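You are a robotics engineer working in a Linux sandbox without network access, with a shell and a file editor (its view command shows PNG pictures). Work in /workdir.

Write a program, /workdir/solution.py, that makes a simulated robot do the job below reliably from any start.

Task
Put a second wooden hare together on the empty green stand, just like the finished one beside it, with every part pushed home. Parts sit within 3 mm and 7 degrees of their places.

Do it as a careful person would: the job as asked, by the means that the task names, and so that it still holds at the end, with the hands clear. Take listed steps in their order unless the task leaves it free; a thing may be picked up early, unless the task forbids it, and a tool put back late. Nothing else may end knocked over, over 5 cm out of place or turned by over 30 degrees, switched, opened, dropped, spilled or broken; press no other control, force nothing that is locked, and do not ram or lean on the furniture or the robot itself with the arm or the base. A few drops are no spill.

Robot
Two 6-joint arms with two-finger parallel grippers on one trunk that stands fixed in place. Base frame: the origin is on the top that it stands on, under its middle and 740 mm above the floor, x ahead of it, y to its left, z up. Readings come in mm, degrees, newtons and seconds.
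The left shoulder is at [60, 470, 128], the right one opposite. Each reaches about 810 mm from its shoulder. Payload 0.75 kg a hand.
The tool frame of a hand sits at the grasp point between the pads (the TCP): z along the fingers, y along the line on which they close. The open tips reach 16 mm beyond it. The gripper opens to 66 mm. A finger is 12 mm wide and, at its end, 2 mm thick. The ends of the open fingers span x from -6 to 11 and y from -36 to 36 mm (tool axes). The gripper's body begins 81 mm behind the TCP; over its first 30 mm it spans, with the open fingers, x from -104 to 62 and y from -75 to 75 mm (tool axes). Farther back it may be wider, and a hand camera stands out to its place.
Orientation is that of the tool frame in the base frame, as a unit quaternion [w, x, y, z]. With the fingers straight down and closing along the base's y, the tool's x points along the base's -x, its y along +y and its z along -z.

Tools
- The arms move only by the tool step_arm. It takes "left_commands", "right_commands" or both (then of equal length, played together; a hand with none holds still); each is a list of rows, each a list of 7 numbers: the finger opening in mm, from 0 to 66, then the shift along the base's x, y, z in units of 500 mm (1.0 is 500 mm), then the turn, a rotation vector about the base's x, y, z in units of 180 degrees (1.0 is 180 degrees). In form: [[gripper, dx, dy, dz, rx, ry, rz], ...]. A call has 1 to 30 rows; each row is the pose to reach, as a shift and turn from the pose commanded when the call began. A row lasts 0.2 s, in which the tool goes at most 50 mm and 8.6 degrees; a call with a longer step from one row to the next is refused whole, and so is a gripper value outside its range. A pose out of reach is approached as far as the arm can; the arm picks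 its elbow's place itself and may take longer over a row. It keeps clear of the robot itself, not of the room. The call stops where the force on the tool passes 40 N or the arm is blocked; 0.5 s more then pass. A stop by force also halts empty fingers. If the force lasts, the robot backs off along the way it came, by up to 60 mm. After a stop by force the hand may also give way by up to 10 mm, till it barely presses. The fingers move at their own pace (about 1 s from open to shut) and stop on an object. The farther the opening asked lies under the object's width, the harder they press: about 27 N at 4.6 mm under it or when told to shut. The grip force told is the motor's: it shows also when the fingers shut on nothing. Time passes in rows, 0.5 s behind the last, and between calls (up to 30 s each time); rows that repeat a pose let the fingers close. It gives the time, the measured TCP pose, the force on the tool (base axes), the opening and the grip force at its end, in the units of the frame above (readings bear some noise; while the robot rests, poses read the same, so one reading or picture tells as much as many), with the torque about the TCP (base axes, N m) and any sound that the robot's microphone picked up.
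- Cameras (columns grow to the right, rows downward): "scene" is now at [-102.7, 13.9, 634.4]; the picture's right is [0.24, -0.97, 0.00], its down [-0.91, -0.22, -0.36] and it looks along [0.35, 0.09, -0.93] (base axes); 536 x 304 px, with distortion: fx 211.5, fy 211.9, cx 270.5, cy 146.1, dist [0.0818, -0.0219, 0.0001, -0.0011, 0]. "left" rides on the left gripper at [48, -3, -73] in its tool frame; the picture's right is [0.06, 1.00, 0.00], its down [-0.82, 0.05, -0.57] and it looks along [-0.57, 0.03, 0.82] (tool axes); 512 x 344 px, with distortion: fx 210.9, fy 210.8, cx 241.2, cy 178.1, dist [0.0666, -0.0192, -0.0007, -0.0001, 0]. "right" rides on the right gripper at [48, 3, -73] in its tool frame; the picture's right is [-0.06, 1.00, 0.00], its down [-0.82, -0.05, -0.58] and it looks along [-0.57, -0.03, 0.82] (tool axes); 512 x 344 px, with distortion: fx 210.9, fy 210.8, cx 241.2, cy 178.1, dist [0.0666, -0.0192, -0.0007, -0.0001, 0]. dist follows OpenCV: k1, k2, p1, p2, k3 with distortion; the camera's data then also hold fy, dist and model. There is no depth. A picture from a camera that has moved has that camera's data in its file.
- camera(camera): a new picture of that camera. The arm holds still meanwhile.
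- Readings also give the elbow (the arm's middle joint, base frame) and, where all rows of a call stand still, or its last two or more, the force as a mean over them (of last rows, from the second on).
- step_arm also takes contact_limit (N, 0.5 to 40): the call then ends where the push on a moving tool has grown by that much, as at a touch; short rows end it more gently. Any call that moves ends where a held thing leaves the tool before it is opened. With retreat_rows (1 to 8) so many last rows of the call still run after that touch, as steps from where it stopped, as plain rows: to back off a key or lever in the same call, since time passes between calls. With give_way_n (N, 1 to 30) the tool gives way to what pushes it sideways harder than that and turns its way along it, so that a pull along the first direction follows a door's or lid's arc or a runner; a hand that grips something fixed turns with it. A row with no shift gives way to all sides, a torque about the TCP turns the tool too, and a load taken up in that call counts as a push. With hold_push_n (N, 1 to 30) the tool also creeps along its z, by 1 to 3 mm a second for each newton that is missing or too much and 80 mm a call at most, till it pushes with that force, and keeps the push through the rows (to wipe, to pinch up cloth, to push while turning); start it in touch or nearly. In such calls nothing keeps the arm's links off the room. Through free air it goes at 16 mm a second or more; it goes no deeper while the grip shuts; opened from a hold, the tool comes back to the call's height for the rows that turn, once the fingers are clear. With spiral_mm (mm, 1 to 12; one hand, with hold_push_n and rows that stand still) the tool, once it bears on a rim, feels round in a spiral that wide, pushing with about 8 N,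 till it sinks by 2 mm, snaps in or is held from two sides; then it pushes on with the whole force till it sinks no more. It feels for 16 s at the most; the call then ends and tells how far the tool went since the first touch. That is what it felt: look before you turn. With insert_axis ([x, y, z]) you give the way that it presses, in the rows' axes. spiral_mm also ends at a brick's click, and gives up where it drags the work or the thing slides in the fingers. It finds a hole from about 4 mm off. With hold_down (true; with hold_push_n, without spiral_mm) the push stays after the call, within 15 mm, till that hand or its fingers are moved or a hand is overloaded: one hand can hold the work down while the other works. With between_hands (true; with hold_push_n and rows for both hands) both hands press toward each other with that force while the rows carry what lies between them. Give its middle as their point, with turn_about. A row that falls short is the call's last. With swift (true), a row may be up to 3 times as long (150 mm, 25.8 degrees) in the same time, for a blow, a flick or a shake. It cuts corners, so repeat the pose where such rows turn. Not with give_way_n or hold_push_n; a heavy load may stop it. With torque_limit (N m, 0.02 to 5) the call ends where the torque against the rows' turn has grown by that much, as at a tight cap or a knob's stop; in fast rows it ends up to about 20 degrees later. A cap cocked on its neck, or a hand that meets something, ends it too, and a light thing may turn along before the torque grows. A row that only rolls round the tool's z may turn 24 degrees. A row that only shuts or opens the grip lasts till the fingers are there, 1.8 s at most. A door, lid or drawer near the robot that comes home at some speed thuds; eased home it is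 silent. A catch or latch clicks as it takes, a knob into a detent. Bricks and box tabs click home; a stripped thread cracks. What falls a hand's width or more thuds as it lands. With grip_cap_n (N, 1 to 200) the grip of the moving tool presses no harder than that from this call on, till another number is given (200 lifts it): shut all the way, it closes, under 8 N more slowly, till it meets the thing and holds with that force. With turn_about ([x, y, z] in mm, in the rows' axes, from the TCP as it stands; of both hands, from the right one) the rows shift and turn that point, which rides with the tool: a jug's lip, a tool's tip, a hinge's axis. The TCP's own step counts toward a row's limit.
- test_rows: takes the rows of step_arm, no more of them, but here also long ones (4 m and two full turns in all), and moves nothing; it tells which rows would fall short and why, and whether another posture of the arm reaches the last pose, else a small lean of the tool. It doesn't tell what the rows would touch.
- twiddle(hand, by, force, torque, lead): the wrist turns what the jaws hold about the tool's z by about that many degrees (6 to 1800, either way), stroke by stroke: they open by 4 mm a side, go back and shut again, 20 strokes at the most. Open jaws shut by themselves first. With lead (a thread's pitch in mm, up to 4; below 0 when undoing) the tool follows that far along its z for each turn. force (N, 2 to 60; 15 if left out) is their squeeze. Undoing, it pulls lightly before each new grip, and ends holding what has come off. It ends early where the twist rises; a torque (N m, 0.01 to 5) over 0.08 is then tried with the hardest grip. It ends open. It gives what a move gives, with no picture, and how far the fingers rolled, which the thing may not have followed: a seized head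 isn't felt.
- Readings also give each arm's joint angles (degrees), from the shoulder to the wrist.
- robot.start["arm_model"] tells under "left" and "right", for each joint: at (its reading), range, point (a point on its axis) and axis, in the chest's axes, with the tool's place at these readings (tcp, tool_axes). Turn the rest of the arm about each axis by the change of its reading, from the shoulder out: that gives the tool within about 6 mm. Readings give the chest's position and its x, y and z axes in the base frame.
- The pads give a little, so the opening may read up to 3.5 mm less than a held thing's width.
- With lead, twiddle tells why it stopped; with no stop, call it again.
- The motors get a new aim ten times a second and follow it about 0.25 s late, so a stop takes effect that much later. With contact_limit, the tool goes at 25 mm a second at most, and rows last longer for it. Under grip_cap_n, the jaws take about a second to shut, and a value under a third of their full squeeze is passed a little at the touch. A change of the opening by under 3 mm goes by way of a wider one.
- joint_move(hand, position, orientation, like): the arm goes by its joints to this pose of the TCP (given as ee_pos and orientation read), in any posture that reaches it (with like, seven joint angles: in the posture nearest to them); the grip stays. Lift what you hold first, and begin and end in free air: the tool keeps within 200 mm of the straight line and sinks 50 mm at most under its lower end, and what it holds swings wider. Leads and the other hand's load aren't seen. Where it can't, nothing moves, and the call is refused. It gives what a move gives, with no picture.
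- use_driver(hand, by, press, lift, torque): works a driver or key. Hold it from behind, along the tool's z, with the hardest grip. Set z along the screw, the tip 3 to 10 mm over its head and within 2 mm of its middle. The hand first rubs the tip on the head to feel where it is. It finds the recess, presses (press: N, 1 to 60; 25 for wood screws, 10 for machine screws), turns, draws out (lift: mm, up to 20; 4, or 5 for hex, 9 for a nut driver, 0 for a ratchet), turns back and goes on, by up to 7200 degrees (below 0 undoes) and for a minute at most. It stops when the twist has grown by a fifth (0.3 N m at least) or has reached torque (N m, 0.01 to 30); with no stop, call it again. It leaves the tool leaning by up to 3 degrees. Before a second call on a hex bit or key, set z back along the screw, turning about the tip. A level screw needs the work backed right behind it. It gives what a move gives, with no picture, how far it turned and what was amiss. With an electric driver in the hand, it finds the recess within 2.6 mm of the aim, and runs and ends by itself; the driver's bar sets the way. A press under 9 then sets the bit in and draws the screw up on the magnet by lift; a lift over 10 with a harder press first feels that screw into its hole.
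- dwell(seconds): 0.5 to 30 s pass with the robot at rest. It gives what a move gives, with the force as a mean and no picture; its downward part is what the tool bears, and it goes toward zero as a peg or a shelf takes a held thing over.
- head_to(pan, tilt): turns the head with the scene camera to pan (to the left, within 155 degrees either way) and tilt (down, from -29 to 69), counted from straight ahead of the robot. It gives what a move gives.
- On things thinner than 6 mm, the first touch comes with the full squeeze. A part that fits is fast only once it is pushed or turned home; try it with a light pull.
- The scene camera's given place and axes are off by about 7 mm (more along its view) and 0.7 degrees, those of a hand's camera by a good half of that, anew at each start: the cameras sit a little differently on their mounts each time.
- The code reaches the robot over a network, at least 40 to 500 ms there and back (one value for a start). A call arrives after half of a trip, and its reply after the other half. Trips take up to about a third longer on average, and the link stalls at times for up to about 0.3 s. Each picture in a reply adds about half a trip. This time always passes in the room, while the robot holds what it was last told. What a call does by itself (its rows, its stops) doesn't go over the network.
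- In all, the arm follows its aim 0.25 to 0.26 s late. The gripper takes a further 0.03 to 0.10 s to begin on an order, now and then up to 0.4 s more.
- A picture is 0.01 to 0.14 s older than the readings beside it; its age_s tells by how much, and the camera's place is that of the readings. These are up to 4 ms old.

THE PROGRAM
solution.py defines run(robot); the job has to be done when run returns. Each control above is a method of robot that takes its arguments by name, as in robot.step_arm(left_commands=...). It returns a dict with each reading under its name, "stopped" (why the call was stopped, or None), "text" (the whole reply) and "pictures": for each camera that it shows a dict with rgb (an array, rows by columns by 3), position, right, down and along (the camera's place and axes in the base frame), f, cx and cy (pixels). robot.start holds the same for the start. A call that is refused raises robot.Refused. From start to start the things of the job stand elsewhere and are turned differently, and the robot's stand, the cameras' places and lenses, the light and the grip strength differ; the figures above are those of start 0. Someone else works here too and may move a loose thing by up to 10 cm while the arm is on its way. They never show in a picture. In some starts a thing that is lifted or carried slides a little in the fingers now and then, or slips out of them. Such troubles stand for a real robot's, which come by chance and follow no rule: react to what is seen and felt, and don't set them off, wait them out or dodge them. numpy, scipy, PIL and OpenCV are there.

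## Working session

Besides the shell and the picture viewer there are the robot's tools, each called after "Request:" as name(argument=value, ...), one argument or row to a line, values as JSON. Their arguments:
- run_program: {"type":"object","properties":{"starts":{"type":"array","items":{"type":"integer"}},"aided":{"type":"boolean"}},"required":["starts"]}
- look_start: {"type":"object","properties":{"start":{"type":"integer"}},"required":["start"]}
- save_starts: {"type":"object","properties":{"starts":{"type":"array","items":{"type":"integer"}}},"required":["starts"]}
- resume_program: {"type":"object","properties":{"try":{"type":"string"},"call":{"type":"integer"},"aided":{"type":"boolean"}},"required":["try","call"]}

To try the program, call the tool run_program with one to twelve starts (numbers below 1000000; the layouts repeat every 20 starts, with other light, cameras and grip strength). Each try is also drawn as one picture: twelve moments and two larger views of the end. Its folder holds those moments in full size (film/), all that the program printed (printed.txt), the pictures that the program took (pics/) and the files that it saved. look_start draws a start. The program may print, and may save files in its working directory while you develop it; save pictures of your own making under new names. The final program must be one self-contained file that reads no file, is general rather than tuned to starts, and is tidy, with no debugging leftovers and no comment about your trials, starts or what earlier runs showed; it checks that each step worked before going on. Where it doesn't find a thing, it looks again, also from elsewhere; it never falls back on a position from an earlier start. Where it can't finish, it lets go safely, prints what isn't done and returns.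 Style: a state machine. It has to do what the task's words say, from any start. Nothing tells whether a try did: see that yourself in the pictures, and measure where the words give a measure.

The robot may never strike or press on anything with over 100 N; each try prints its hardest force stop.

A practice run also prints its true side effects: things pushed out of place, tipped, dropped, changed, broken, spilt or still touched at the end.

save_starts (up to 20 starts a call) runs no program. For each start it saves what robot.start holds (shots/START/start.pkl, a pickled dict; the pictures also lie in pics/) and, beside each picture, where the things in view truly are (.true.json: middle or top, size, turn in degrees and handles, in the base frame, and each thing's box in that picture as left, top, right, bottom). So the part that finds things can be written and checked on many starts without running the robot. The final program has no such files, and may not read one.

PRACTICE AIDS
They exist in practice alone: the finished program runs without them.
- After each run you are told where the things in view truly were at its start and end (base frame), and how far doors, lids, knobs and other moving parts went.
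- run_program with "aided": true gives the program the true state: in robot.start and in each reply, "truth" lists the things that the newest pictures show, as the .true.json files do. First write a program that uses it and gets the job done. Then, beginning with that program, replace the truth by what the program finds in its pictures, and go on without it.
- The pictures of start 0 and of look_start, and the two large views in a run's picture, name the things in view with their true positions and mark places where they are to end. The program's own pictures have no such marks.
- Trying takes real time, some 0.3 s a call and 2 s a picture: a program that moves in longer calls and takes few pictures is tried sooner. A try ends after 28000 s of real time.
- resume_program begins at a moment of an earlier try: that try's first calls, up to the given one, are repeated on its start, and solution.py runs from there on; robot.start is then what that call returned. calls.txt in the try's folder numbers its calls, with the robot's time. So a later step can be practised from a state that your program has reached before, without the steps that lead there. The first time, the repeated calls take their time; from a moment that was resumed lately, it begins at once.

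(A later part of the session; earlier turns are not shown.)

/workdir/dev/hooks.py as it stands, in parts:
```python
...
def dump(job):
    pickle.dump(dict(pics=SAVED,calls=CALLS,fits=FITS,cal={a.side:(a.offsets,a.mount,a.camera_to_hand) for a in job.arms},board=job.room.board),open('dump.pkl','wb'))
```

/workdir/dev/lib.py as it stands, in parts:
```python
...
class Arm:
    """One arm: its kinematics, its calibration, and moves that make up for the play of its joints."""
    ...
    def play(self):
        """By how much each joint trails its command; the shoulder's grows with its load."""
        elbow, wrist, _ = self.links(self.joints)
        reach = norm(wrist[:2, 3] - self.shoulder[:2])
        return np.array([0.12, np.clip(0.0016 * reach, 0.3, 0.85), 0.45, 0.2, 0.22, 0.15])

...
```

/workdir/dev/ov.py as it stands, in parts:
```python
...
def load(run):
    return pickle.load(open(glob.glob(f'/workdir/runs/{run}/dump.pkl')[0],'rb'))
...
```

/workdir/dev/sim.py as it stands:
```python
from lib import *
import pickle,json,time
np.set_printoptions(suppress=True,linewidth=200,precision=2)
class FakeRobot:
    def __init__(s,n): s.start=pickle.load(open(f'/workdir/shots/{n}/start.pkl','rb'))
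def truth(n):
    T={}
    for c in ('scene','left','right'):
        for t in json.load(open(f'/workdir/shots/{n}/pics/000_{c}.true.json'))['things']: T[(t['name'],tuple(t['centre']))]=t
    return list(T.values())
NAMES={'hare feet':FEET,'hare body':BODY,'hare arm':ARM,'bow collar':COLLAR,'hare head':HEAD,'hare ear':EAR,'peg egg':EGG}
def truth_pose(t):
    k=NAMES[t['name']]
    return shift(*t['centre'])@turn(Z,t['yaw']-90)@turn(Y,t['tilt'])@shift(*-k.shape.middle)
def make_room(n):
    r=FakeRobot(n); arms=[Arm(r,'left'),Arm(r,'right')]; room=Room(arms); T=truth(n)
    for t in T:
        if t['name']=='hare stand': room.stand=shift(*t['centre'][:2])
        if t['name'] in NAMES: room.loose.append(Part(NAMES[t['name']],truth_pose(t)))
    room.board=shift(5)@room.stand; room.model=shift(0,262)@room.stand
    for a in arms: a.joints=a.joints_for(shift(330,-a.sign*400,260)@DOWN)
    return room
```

```bash
cd /workdir
for s in 7 9 2; do echo "##### $s"; grep -E "==|reply|NO |NOT|BAD|probe|Error|Blocked" runs/010_start$s/log.txt | grep -v "stand \[" | cut -c1-110 | sed 's/lag.*//' ; done | head -90; echo; grep -A22 "== ear" runs/010_start7/log.txt | cut -c1-150 | grep -v "hare 6" | head -48
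```

```text
##### 7
[34] == feet right 0.0 open 60 [372.2 -15.1   0.5] h-38.2 t0.0 t 53.3
[60] probe [-0.25  0.62 -1.1   0.47 -0.27  0.2 ] F [0.92 0.97 8.62]
[69] probe [ 0.16  0.09 -6.03 -0.36  0.01 -0.29] F [0.86 1.32 1.76]
[80] == egg left 0.0 open 44 [ 83.4 -15.4  10.2] h65.8 t0.0 t 28.5
[112] probe [-0.94  0.39 -6.42 -0.14  0.51 -0.14] F [-2.43  3.68  0.23]
[123] == body right 0.0 open 62 [  76.7 -246.5    0. ] h-44.2 t0.0 t 100.0
[147] probe [-0.26  1.43 -1.83  0.21 -0.17 -0.03] F [-0.06  1.76  1.01]
[153] probe [ 5.75  0.55 -5.18  0.15 -0.38 -0.4 ] F [ 2.07  1.39 11.12]
[164] == arm left 0.0 open 35.5 [ 171.2 -177.1   37. ] h-14.2 t0.0 t 145.7
[187] probe [ 3.7  -5.77  0.09 -0.16  0.02  0.44] F [-1.21  3.83  1.05]
[194] probe [-0.6  -4.75  0.62  0.04 -0.21  0.07] F [-1.82  3.33 -0.6 ]
[204] == arm right 0.8 open 35.5 [ 213.8 -112.2   37. ] h4.8 t0.0 t 189.6
[231] probe [-0.17  4.13 -0.3  -0.05  0.28  0.05] F [-1.63 -4.54 -0.82]
[262] == collar right 0.0 open 48 [ 261.7 -303.    10. ] h-81.2 t0.0 t 298.4
[305] probe [ 1.96  0.41 -0.58  0.65 -0.48  0.01] F [-1.71 -4.45  0.64]
[312] probe [-1.15  0.17 -5.81  0.01  0.16 -0.14] F [0.64 1.3  2.08]
[323] == head right 0.0 open 64 [ 289.7 -146.6    6. ] h15.8 t0.0 t 355.4
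[349] probe [ 0.94  0.16  0.08  0.52 -0.4   0.07] F [ 0.79  3.21 10.63]
[360] probe [-1.15 -0.65 -7.78 -0.08  0.2   0.04] F [-0.05  0.94  1.81]
[371] == ear left 0.0 open 24 [201.9 128.1  18.5] h-0.2 t0.0 t 231.1
[392] probe [-0.15  1.09 -5.99 -0.02  0.12  0.14] F [-0.38  0.97  0.92]
[403] == ear left 0.2 open 24 [202.1 180.1  18.5] h-0.2 t0.0 t 438.9
[444] probe [-1.65 -0.79 -6.92 -0.02  0.1   0.03] F [ 0.36 -1.6   1.84]
##### 9
[34] == feet right 0.0 open 60 [ 191.7 -131.     6.5] h9.1 t0.0 t 58.0
[70] probe [-0.91 -1.18 -4.67  0.25 -0.03  0.06] F [0.65 1.64 1.76]
[81] == egg left 0.0 open 44 [ 94.7 113.3  10.3] h165.1 t0.0 t 30.9
[83] NOT THERE
[84] == egg left 6.2 open 33 [ 62.8 186.3  12.2] h111.1 t86.0 t 118.1
[98] BAD GRIP
[102] == body left 0.0 open 62 [380.4  -8.1   0. ] h-170.9 t0.0 t 154.8
[141] probe [ 0.18 -0.28  3.4  -0.43  0.16  0.39] F [ 0.87 -0.44 17.34]
[173] probe [-2.02 -0.16 -1.63 -0.38  0.03  0.03] F [-1.92  4.28  6.35]
[198] probe [-1.91 -0.73  2.92 -0.08 -0.08  0.55] F [-4.57  5.63 16.2 ]
[228] probe [-1.33  2.31 -3.05  0.03  0.01 -0.17] F [-4.19  6.33  4.32]
[240] == arm right 0.0 open 35.5 [ 307.  -268.1   37. ] h41.1 t0.0 t 107.5
[272] probe [ 0.45  3.83  0.09 -0.56 -0.44 -0.01] F [-1.97 -3.86 -1.33]
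[282] == arm left 0.0 open 35.5 [255.8 112.8  37. ] h-40.9 t0.0 t 289.0
[305] probe [ 2.54 -4.75  0.09  0.12 -0.15  0.39] F [-2.06  4.38 -0.04]
[331] probe [ 0.97 -5.28  0.25 -0.08 -0.28  0.11] F [-1.66  3.49 -0.3 ]
[363] == no plan collar
##### 2
[34] == feet right 0.0 open 60 [ 312.8 -125.8    6.5] h-130.6 t0.0 t 63.7
[67] probe [-0.58  0.89 -0.34  0.47 -0.03 -0.04] F [1.47 4.47 3.52]
[90] probe [ 0.83 -0.99 -0.78  0.3  -0.3  -0.28] F [-1.92 -4.97  3.69]
[104] probe [-1.47 -0.48 -5.91 -0.07  0.22 -0.3 ] F [0.09 0.68 1.49]
[116] == egg left 0.0 open 44 [104.9 175.5  10.2] h-74.6 t0.0 t 34.3
[148] probe [ 0.07  2.26 -5.49  0.27 -0.01  0.02] F [ 0.39 -0.01  1.48]
[159] == body right 0.0 open 62 [ 324.2 -288.8    6. ] h115.4 t0.0 t 159.1
[198] probe [-1.46  0.31 -4.51 -0.02  0.25 -0.2 ] F [ 1.36  6.88 -0.73]
[209] == arm right 0.0 open 35.5 [395.5 -71.3  31. ] h-177.6 t0.0 t 276.1
[233] probe [ 0.23  4.79 -1.05 -0.2   0.31  0.22] F [-1.74 -4.03 -0.04]
[243] == arm left 3.3 open 35.5 [170.  138.8  37. ] h-124.6 t0.0 t 212.6
[275] probe [-0.11 -4.48  0.65 -0.05  0.04  0.51] F [-1.39  4.17 -0.53]
[305] == collar right 0.0 open 48 [ 400.  -119.8    4. ] h91.4 t0.0 t 317.9
[326] probe [ 1.07  0.61 -6.45  0.07  0.03 -0.07] F [-0.18 -0.82  1.05]
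[337] == head right 0.2 open 64 [ 205.3 -262.7    6. ] h-135.6 t0.0 t 448.6
[360] probe [ 1.04  0.57 -4.04  0.07 -0.05 -0.08] F [0.08 0.12 2.  ]
[372] == ear left 0.0 open 24 [200.4 129.5  18.5] h-0.6 t0.0 t 404.6
[394] probe [ 0.16 -0.67 -1.3  -0.49 -0.15 -0.11] F [ 0.9  -1.97  9.45]
[408] probe [-0.24 -2.78 -1.22 -0.86  0.03 -0.17] F [ 1.41 -3.12 12.94]
[440] probe [ 0.77 -1.13 -1.39 -0.6  -0.22  0.23] F [ 1.9  -5.29  6.25]
[454] probe [-1.25  0.12 -0.61 -0.68 -0.28 -0.05] F [-0.44  0.44  7.75]
[456] NO ENTRY

[371] == ear left 0.0 open 24 [201.9 128.1  18.5] h-0.2 t0.0 t 231.1
[373]   loose ear pic[109] s0.49 n91 [201.5 128.4  18.5] h0.4 t0.0 moved [-0.4  0.3 -0.   0.   0.   0.6]
[375]   loose ear pic[109, 110] s0.44 n203 [201.5 128.5  18.8] h0.2 t0.3 moved [ 0.   0.2  0.3 -0.3  0.1 -0.2]
[381] at grasp 1.0310676150725568 [-0.83  0.23 -0.2  -0.4   0.06  0.1 ]
[382] closed 5.0 of 6 23.9 [ 0.21 -0.2  -0.01 -0.57 -0.03  0.61]
[383]   grip ear pic[111] s0.33 n123 [201.5 128.2  18.8] h2.8 t1.0 moved [ 0.  -0.4 -0.  -0.3  0.7  2.6]
[383]    in hand vs plan [-0.05  0.07 -0.    0.17  0.28 -2.16]
[385]   held ear pic[112] s0.42 n114 [202.5 127.9  48.1] h2.3 t1.5 moved [ 0.3 -0.2 -0.  -0.9 -1.  -0.5]
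[387]   hare 7 pic[113] s0.43 n341 [248.7  19.7  -0.1] h-2.4 t0.3 moved [ 1.3  0.2  0.4 -0.3  0.1 -0.5]
[387]   held ear pic[113] s0.39 n121 [238.2   8.4 154.2] h-1.5 t2.6 moved [ 0.   0.8 -0.2  1.7 -0.1  0.2]
[391]   hare 7 pic[114] s0.42 n342 [248.7  19.5  -0.4] h-2.3 t0.3 moved [-0.  -0.2 -0.3 -0.  -0.1  0. ]
[391]   held ear pic[114] s0.39 n115 [238.   11.8 150.7] h-2.5 t0.4 moved [-0.   0.  -0.   0.1  0.   0.1]
[391] align 0.85 [-0.29  0.63  0.61 -0.12  0.01 -0.12]
[392] probe [-0.15  1.09 -5.99 -0.02  0.12  0.14] F [-0.38  0.97  0.92]
[393]   hare 7 pic[115] s0.40 n360 [248.7  19.6  -0.5] h-2.6 t0.3 moved [ 0.   0.2 -0.  -0.  -0.1 -0.3]
[393]   held ear pic[115] s0.33 n92 [238.1  11.6 141.9] h-2.6 t1.5 moved [ 0.  -0.6  0.3 -1.2  0.1 -0.4]
[393]    seen [ 0.07 -0.07 -5.66 -1.19  0.28  0.06]
[394] down [ 0.61 -0.54  0.34 -0.55  0.23  0.06] F [-1.99  4.16 -0.08]
[395]   hare 7 pic[116] s0.38 n363 [248.7  19.4  -0.4] h-2.8 t0.2 moved [-0.  -0.3  0.1  0.1  0.1 -0.2]
[395]   held ear pic[116] s0.34 n73 [238.7  10.9 137. ] h-3.1 t1.1 moved [ 0.  -0.   0.1 -0.2  0.  -0.5]
[395]    seen [ 0.37 -0.17  0.37 -0.84  0.16 -0.25]
[396] push 5 [ 0.39 -0.35  0.06 -0.6  -0.02  0.35] F [-2.26  4.01  2.79] lag [ 0.23  1.22 -0.5  -0.38  0.5  -0.08]
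[397] push 12 [ 0.54 -3.56 -0.45 -1.94 -0.48 -0.06] F [ 0.51 -2.12 15.76] lag [ 0.19  1.91  0.55 -0.62  0.43  0.12]
--
[403] == ear left 0.2 open 24 [202.1 180.1  18.5] h-0.2 t0.0 t 438.9
[405]   loose ear pic[119] s0.24 n67 [202.5 183.1  18.5] h7.9 t0.2 moved [ 0.4  3.  -0.   0.  -0.2  8.2]
[407]   loose ear pic[119, 120] s0.19 n156 [202.3 182.7  18.3] h8.6 t0.2 moved [-0.2 -0.3 -0.1 -0.  -0.   0.7]
[415] at grasp 1.1547569234615918 [-0.92 -0.17  0.87 -0.62  0.18  0.04]
[416] closed 5.0 of 6 23.8 [-0.87 -0.93  1.45 -0.86  0.09 -0.2 ]
[417]   grip ear pic[121] s0.19 n88 [201.7 181.5  18.9] h8.7 t1.7 moved [-0.6 -1.2  0.5 -1.4 -0.7  0.1]
[417]    in hand vs plan [ 0.21  0.02  0.93 -0.71 -0.68 -0.28]
[419]   held ear pic[122] s0.19 n88 [201.4 183.4  43.5] h8.9 t0.7 moved [-0.2  0.1  0.   0.1  0.3  0. ]
[421]   hare 8 pic[123] s0.04 n451 [251.   18.5   0. ] h-3.3 t0.0 moved [ 1.9 -0.9  0.4  0.1  0.1 -0.5]
[421]   held ear pic[123] s0.32 n68 [241.6  24.4 164. ] h-3.1 t1.1 moved [-0.2 -0.1  0.  -0.4  0.3 -0.5]
[431]   hare 8 pic[124] s0.08 n450 [252.5  17.4  -0.1] h-1.8 t0.1 moved [ 1.5 -1.2 -0.2  0.   0.1  1.5]
[431]   held ear pic[124] s0.37 n64 [241.7  28.8 150. ] h-3.6 t0.8 moved [-0.  -0.  -0.  -0.2 -0.  -0.1]
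[431] align 0.64 [-1.13  1.49 -0.38 -0.59 -0.56 -1.79]
[440]   hare 8 pic[125] s0.08 n452 [253.6  15.9   0. ] h-0.1 t0.1 moved [ 1.1 -1.4  0.2  0.1  0.   1.8]
[440]   held ear pic[125] s0.36 n64 [242.6  27.2 151. ] h-2.2 t1.4 moved [-0.  -0.  -0.  -0.   0.  -0.1]
[440] align 1.08 [-1.08  1.7   0.48 -1.17 -0.88 -2.11]
[443]   hare 8 pic[126] s0.06 n435 [253.3  14.7  -0.1] h-0.0 t0.1 moved [-0.3 -1.2 -0.1 -0.1 -0.   0.1]
[443]   held ear pic[126] s0.33 n58 [243.3  25.7 150.5] h-0.2 t0.5 moved [-0.   0.  -0.  -0.  -0.  -0.3]
[443] align 0.88 [-0.07  1.53  0.07  0.21 -0.48 -0.16]
[444] probe [-1.65 -0.79 -6.92 -0.02  0.1   0.03] F [ 0.36 -1.6   1.84]
[445]   hare 8 pic[127] s0.06 n471 [253.4  14.6  -0.2] h1.8 t0.1 moved [ 0.2 -0.1 -0.2  0.  -0.   1.8]
[445]   held ear pic[127] s0.36 n38 [241.8  23.4 140.9] h0.1 t0.3 moved [-0.   0.  -0.1 -0.2  0.   0.1]
[445]    seen [-1.47 -0.32 -6.86 -0.29  0.13 -1.69]
```

```bash
cd /workdir/dev; cat > an6.py <<'E'
from ov import *
from sim import FakeRobot
import glob
R=[]
for f in sorted(glob.glob('/workdir/runs/010*/dump.pkl')):
    D=pickle.load(open(f,'rb'))
    for side in ('left','right'):
        a=Arm(FakeRobot(0),side); C=[c for c in D['calls'] if c['side']==side]; rows=[]
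        for p,c in zip(C,C[1:]):
            if p['pressing'] or c['pressing']: continue
            a.joints=p['joints']; d=c['want']-p['joints']; play=a.play()
            rows.append(np.r_[d,c['joints']-c['want'],play,p['lag']])
        R.append((f.split('/')[-2][4:],side,np.array(rows)))
pickle.dump(R,open('an6.pkl','wb'))
for n,s,r in R:
    d,e=r[:,:6],r[:,6:12]; small=(np.abs(d).max(1)<6)[:,None]
    def st(m): return np.array([np.median(e[m[:,j],j]) if m[:,j].sum()>3 else np.nan for j in range(6)])
    def sd(m): return np.array([np.std(e[m[:,j],j]) if m[:,j].sum()>3 else np.nan for j in range(6)])
    print(n,s[0],len(r),'up',st((d>.03)&small),'dn',st((d<-.03)&small),'sd',sd((np.abs(d)>.03)&small))
A=np.vstack([r for _,_,r in R]); d,e,play,lag=A[:,:6],A[:,6:12],A[:,12:18],A[:,18:]
small=np.abs(d).max(1)<6
for j in range(6):
    out=[]
    for rev in (0,1):
      for lo,hi in ((.03,.1),(.1,.2),(.2,.4),(.4,1),(1,6)):
        m=small&(np.abs(d[:,j])>lo)&(np.abs(d[:,j])<=hi)&((d[:,j]*lag[:,j]<0)==rev); x=e[m,j]*np.sign(d[m,j]); out.append(f'{x.mean():+.2f}/{x.std():.2f}({m.sum()})' if m.sum()>2 else '-')
    m=small&(np.abs(d[:,j])<=.03); print(j,' '.join(out),'still',e[m,j].std().round(3))
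E
python an6.py
```

```text
start14 l 32 up [  nan   nan   nan -0.02 -0.   -0.17] dn [  nan  0.12   nan -0.02 -0.05 -0.07] sd [0.14 0.18  nan 0.31 0.23 0.37]
start14 r 32 up [  nan  0.01   nan   nan -0.14 -0.04] dn [  nan  0.26   nan -0.01  0.21 -0.08] sd [ nan 0.27  nan 0.15 0.36 0.18]
start17 l 85 up [-0.02 -0.1  -0.16 -0.04 -0.06 -0.1 ] dn [-0.04  0.19 -0.07  0.1  -0.12  0.14] sd [0.34 0.35 0.28 0.3  0.31 0.29]
start17 r 50 up [  nan -0.17  0.09  0.03 -0.05 -0.03] dn [  nan  0.15   nan  0.11 -0.02 -0.11] sd [ nan 0.18 0.35 0.25 0.34 0.3 ]
start19 l 132 up [ 0.07 -0.1   0.06 -0.02 -0.01 -0.08] dn [0.08 0.15 0.08 0.   0.   0.02] sd [0.18 0.28 0.33 0.27 0.18 0.35]
start19 r 128 up [-0.03 -0.11 -0.08 -0.05 -0.12 -0.04] dn [ 0.06  0.15  0.06 -0.05  0.08  0.03] sd [0.18 0.31 0.42 0.3  0.36 0.32]
start2 l 119 up [-0.08 -0.17 -0.04  0.   -0.13  0.02] dn [ 0.15  0.2  -0.22 -0.03  0.06  0.04] sd [0.38 0.44 0.27 0.25 0.2  0.3 ]
start2 r 134 up [-0.03 -0.14  0.32  0.06 -0.07 -0.07] dn [ 0.01  0.15  0.13 -0.09 -0.14  0.07] sd [0.14 0.29 0.34 0.23 0.32 0.31]
start7 l 95 up [-0.01 -0.07  0.35  0.13 -0.11 -0.06] dn [ 0.09  0.14  0.04 -0.07 -0.22  0.04] sd [0.13 0.38 0.37 0.23 0.24 0.22]
start7 r 138 up [-0.09 -0.09  0.09 -0.09 -0.13 -0.03] dn [ 0.04  0.23  0.14  0.03 -0.11  0.07] sd [0.16 0.31 0.34 0.2  0.26 0.22]
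start9 l 163 up [-0.   -0.12 -0.07 -0.06 -0.09 -0.09] dn [-0.02  0.19 -0.14  0.05  0.13  0.14] sd [0.35 0.33 0.44 0.3  0.29 0.37]
start9 r 59 up [-0.08  0.16  0.15 -0.01 -0.15 -0.05] dn [ 0.04  0.26  0.17 -0.05 -0.02  0.04] sd [0.22 0.35 0.43 0.25 0.25 0.35]
0 +0.02/0.11(23) -0.06/0.06(14) -0.09/0.18(22) -0.15/0.29(36) -0.01/0.33(23) -0.08/0.16(10) +0.00/0.16(6) -0.03/0.21(10) -0.00/0.29(13) +0.07/0.21(6) still 0.083
1 - -0.03/0.13(67) -0.06/0.20(103) -0.24/0.30(70) -0.02/0.42(50) -0.11/0.08(4) -0.08/0.19(49) -0.17/0.35(57) -0.21/0.48(31) -0.39/0.36(51) still 0.118
2 +0.11/0.30(4) +0.03/0.22(16) +0.02/0.30(39) -0.13/0.38(39) +0.04/0.42(62) - +0.16/0.36(15) +0.08/0.27(19) +0.08/0.37(24) +0.12/0.45(38) still 0.175
3 -0.02/0.08(5) +0.06/0.19(129) -0.01/0.23(164) -0.06/0.30(89) -0.12/0.29(43) -0.09/0.16(6) -0.01/0.22(82) -0.01/0.24(57) -0.05/0.33(50) +0.06/0.49(23) still 0.168
4 - +0.03/0.19(91) -0.01/0.26(129) -0.04/0.32(90) +0.02/0.34(69) - -0.07/0.22(56) -0.03/0.27(65) -0.11/0.32(42) +0.05/0.33(56) still 0.228
5 -0.01/0.19(7) +0.03/0.22(130) -0.01/0.29(198) -0.10/0.32(123) -0.17/0.33(49) -0.09/0.20(13) +0.00/0.33(51) -0.10/0.27(44) -0.18/0.30(33) +0.01/0.54(25) still 0.205
```

```bash
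cd /workdir; ls -la . src dev runs; wc -l src/* dev/*.py
```

```text
.:
total 100
drwxr-xr-x  9 agent agent  4096 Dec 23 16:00 .
drwxr-xr-x 22 root  root   4096 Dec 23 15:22 ..
drwxr-xr-x  2 agent agent  4096 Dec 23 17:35 dev
drwxr-xr-x  2 agent agent  4096 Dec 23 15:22 pics
drwxr-xr-x 24 agent agent  4096 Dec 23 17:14 runs
drwxr-xr-x 22 agent agent  4096 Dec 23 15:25 shots
-rw-r--r--  1 agent agent 59246 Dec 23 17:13 solution.py
drwxr-xr-x  2 agent agent  4096 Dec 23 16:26 src
drwxr-xr-x  3 agent agent  4096 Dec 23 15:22 start0
drwxr-xr-x  2 agent agent  4096 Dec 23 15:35 v

dev:
total 760
drwxr-xr-x 2 agent agent   4096 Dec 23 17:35 .
drwxr-xr-x 9 agent agent   4096 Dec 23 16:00 ..
-rw-r--r-- 1 agent agent 359767 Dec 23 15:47 an3.pkl
-rw-r--r-- 1 agent agent   1665 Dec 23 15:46 an3.py
-rw-r--r-- 1 agent agent   1734 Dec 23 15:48 an3b.py
-rw-r--r-- 1 agent agent   1706 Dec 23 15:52 an4.py
-rw-r--r-- 1 agent agent    989 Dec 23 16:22 an5.py
-rw-r--r-- 1 agent agent 224797 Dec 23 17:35 an6.pkl
-rw-r--r-- 1 agent agent   1488 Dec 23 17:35 an6.py
-rw-r--r-- 1 agent agent   4073 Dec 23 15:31 base.py
-rw-r--r-- 1 agent agent    356 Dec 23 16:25 build.py
-rw-r--r-- 1 agent agent    879 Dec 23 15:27 e1.py
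-rw-r--r-- 1 agent agent   1416 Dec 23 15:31 e2.py
-rw-r--r-- 1 agent agent   1726 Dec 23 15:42 e3.py
-rw-r--r-- 1 agent agent   1232 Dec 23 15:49 e4.py
-rw-r--r-- 1 agent agent   1969 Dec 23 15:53 e5.py
-rw-r--r-- 1 agent agent   3206 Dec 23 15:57 fit_finger.py
-rw-r--r-- 1 agent agent   2626 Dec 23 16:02 fit_hare.py
-rw-r--r-- 1 agent agent   1617 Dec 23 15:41 fit_parts.py
-rw-r--r-- 1 agent agent    910 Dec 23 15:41 fit_stand.py
-rw-r--r-- 1 agent agent   2108 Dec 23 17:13 hooks.py
-rw-r--r-- 1 agent agent  45995 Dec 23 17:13 lib.py
-rw-r--r-- 1 agent agent   3793 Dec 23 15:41 models0.py
-rw-r--r-- 1 agent agent    833 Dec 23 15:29 mont.py
-rw-r--r-- 1 agent agent   2581 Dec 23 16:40 ov.py
-rw-r--r-- 1 agent agent   2124 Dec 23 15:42 par0.pkl
-rw-r--r-- 1 agent agent   2483 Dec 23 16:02 par1.pkl
-rw-r--r-- 1 agent agent   1029 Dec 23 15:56 plot.py
-rw-r--r-- 1 agent agent   1119 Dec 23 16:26 sim.py
-rw-r--r-- 1 agent agent    245 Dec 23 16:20 t1.py
-rw-r--r-- 1 agent agent   1058 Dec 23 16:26 t2.py
-rw-r--r-- 1 agent agent   8751 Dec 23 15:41 trk.py
-rw-r--r-- 1 agent agent   1909 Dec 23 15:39 vis0.py
-rw-r--r-- 1 agent agent  11139 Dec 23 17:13 x1.py

runs:
total 96
drwxr-xr-x 24 agent agent 4096 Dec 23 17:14 .
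drwxr-xr-x  9 agent agent 4096 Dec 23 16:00 ..
drwxr-xr-x  3 agent agent 4096 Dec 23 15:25 002_start1
drwxr-xr-x  4 agent agent 4096 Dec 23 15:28 003_start0
drwxr-xr-x  4 agent agent 4096 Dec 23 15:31 004_start0
drwxr-xr-x  4 agent agent 4096 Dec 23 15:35 005_start0
drwxr-xr-x  4 agent agent 4096 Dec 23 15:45 006_start0
drwxr-xr-x  4 agent agent 4096 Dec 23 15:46 006_start12
drwxr-xr-x  4 agent agent 4096 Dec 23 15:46 006_start2
drwxr-xr-x  4 agent agent 4096 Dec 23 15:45 006_start8
drwxr-xr-x  4 agent agent 4096 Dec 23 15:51 007_start8
drwxr-xr-x  4 agent agent 4096 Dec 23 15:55 008_start0
drwxr-xr-x  4 agent agent 4096 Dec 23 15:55 008_start12
drwxr-xr-x  4 agent agent 4096 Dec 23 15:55 008_start2
drwxr-xr-x  4 agent agent 4096 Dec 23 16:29 009_start14
drwxr-xr-x  4 agent agent 4096 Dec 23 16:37 009_start17
drwxr-xr-x  4 agent agent 4096 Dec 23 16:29 009_start7
drwxr-xr-x  4 agent agent 4096 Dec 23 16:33 009_start9
drwxr-xr-x  4 agent agent 4096 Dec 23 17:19 010_start14
drwxr-xr-x  4 agent agent 4096 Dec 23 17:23 010_start17
drwxr-xr-x  4 agent agent 4096 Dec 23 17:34 010_start19
drwxr-xr-x  4 agent agent 4096 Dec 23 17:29 010_start2
drwxr-xr-x  4 agent agent 4096 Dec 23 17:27 010_start7
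drwxr-xr-x  4 agent agent 4096 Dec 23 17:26 010_start9

src:
total 60
drwxr-xr-x 2 agent agent  4096 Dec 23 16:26 .
drwxr-xr-x 9 agent agent  4096 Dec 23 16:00 ..
-rw-r--r-- 1 agent agent  2082 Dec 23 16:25 a_geometry.py
-rw-r--r-- 1 agent agent  5344 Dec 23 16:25 b_shapes.py
-rw-r--r-- 1 agent agent  8117 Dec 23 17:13 c_parts.py
-rw-r--r-- 1 agent agent 11123 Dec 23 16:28 d_vision.py
-rw-r--r-- 1 agent agent 11254 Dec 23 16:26 e_arm.py
-rw-r--r-- 1 agent agent  8071 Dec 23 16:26 f_room.py
    82 src/a_geometry.py
   125 src/b_shapes.py
   155 src/c_parts.py
   227 src/d_vision.py
   227 src/e_arm.py
   167 src/f_room.py
    26 dev/an3.py
    31 dev/an3b.py
    24 dev/an4.py
    20 dev/an5.py
    27 dev/an6.py
    83 dev/base.py
     6 dev/build.py
    24 dev/e1.py
    36 dev/e2.py
    34 dev/e3.py
    23 dev/e4.py
    32 dev/e5.py
    55 dev/fit_finger.py
    39 dev/fit_hare.py
    25 dev/fit_parts.py
    15 dev/fit_stand.py
    35 dev/hooks.py
   987 dev/lib.py
    49 dev/models0.py
    17 dev/mont.py
    44 dev/ov.py
    13 dev/plot.py
    22 dev/sim.py
     6 dev/t1.py
    21 dev/t2.py
   146 dev/trk.py
    41 dev/vis0.py
   171 dev/x1.py
  3035 total
```

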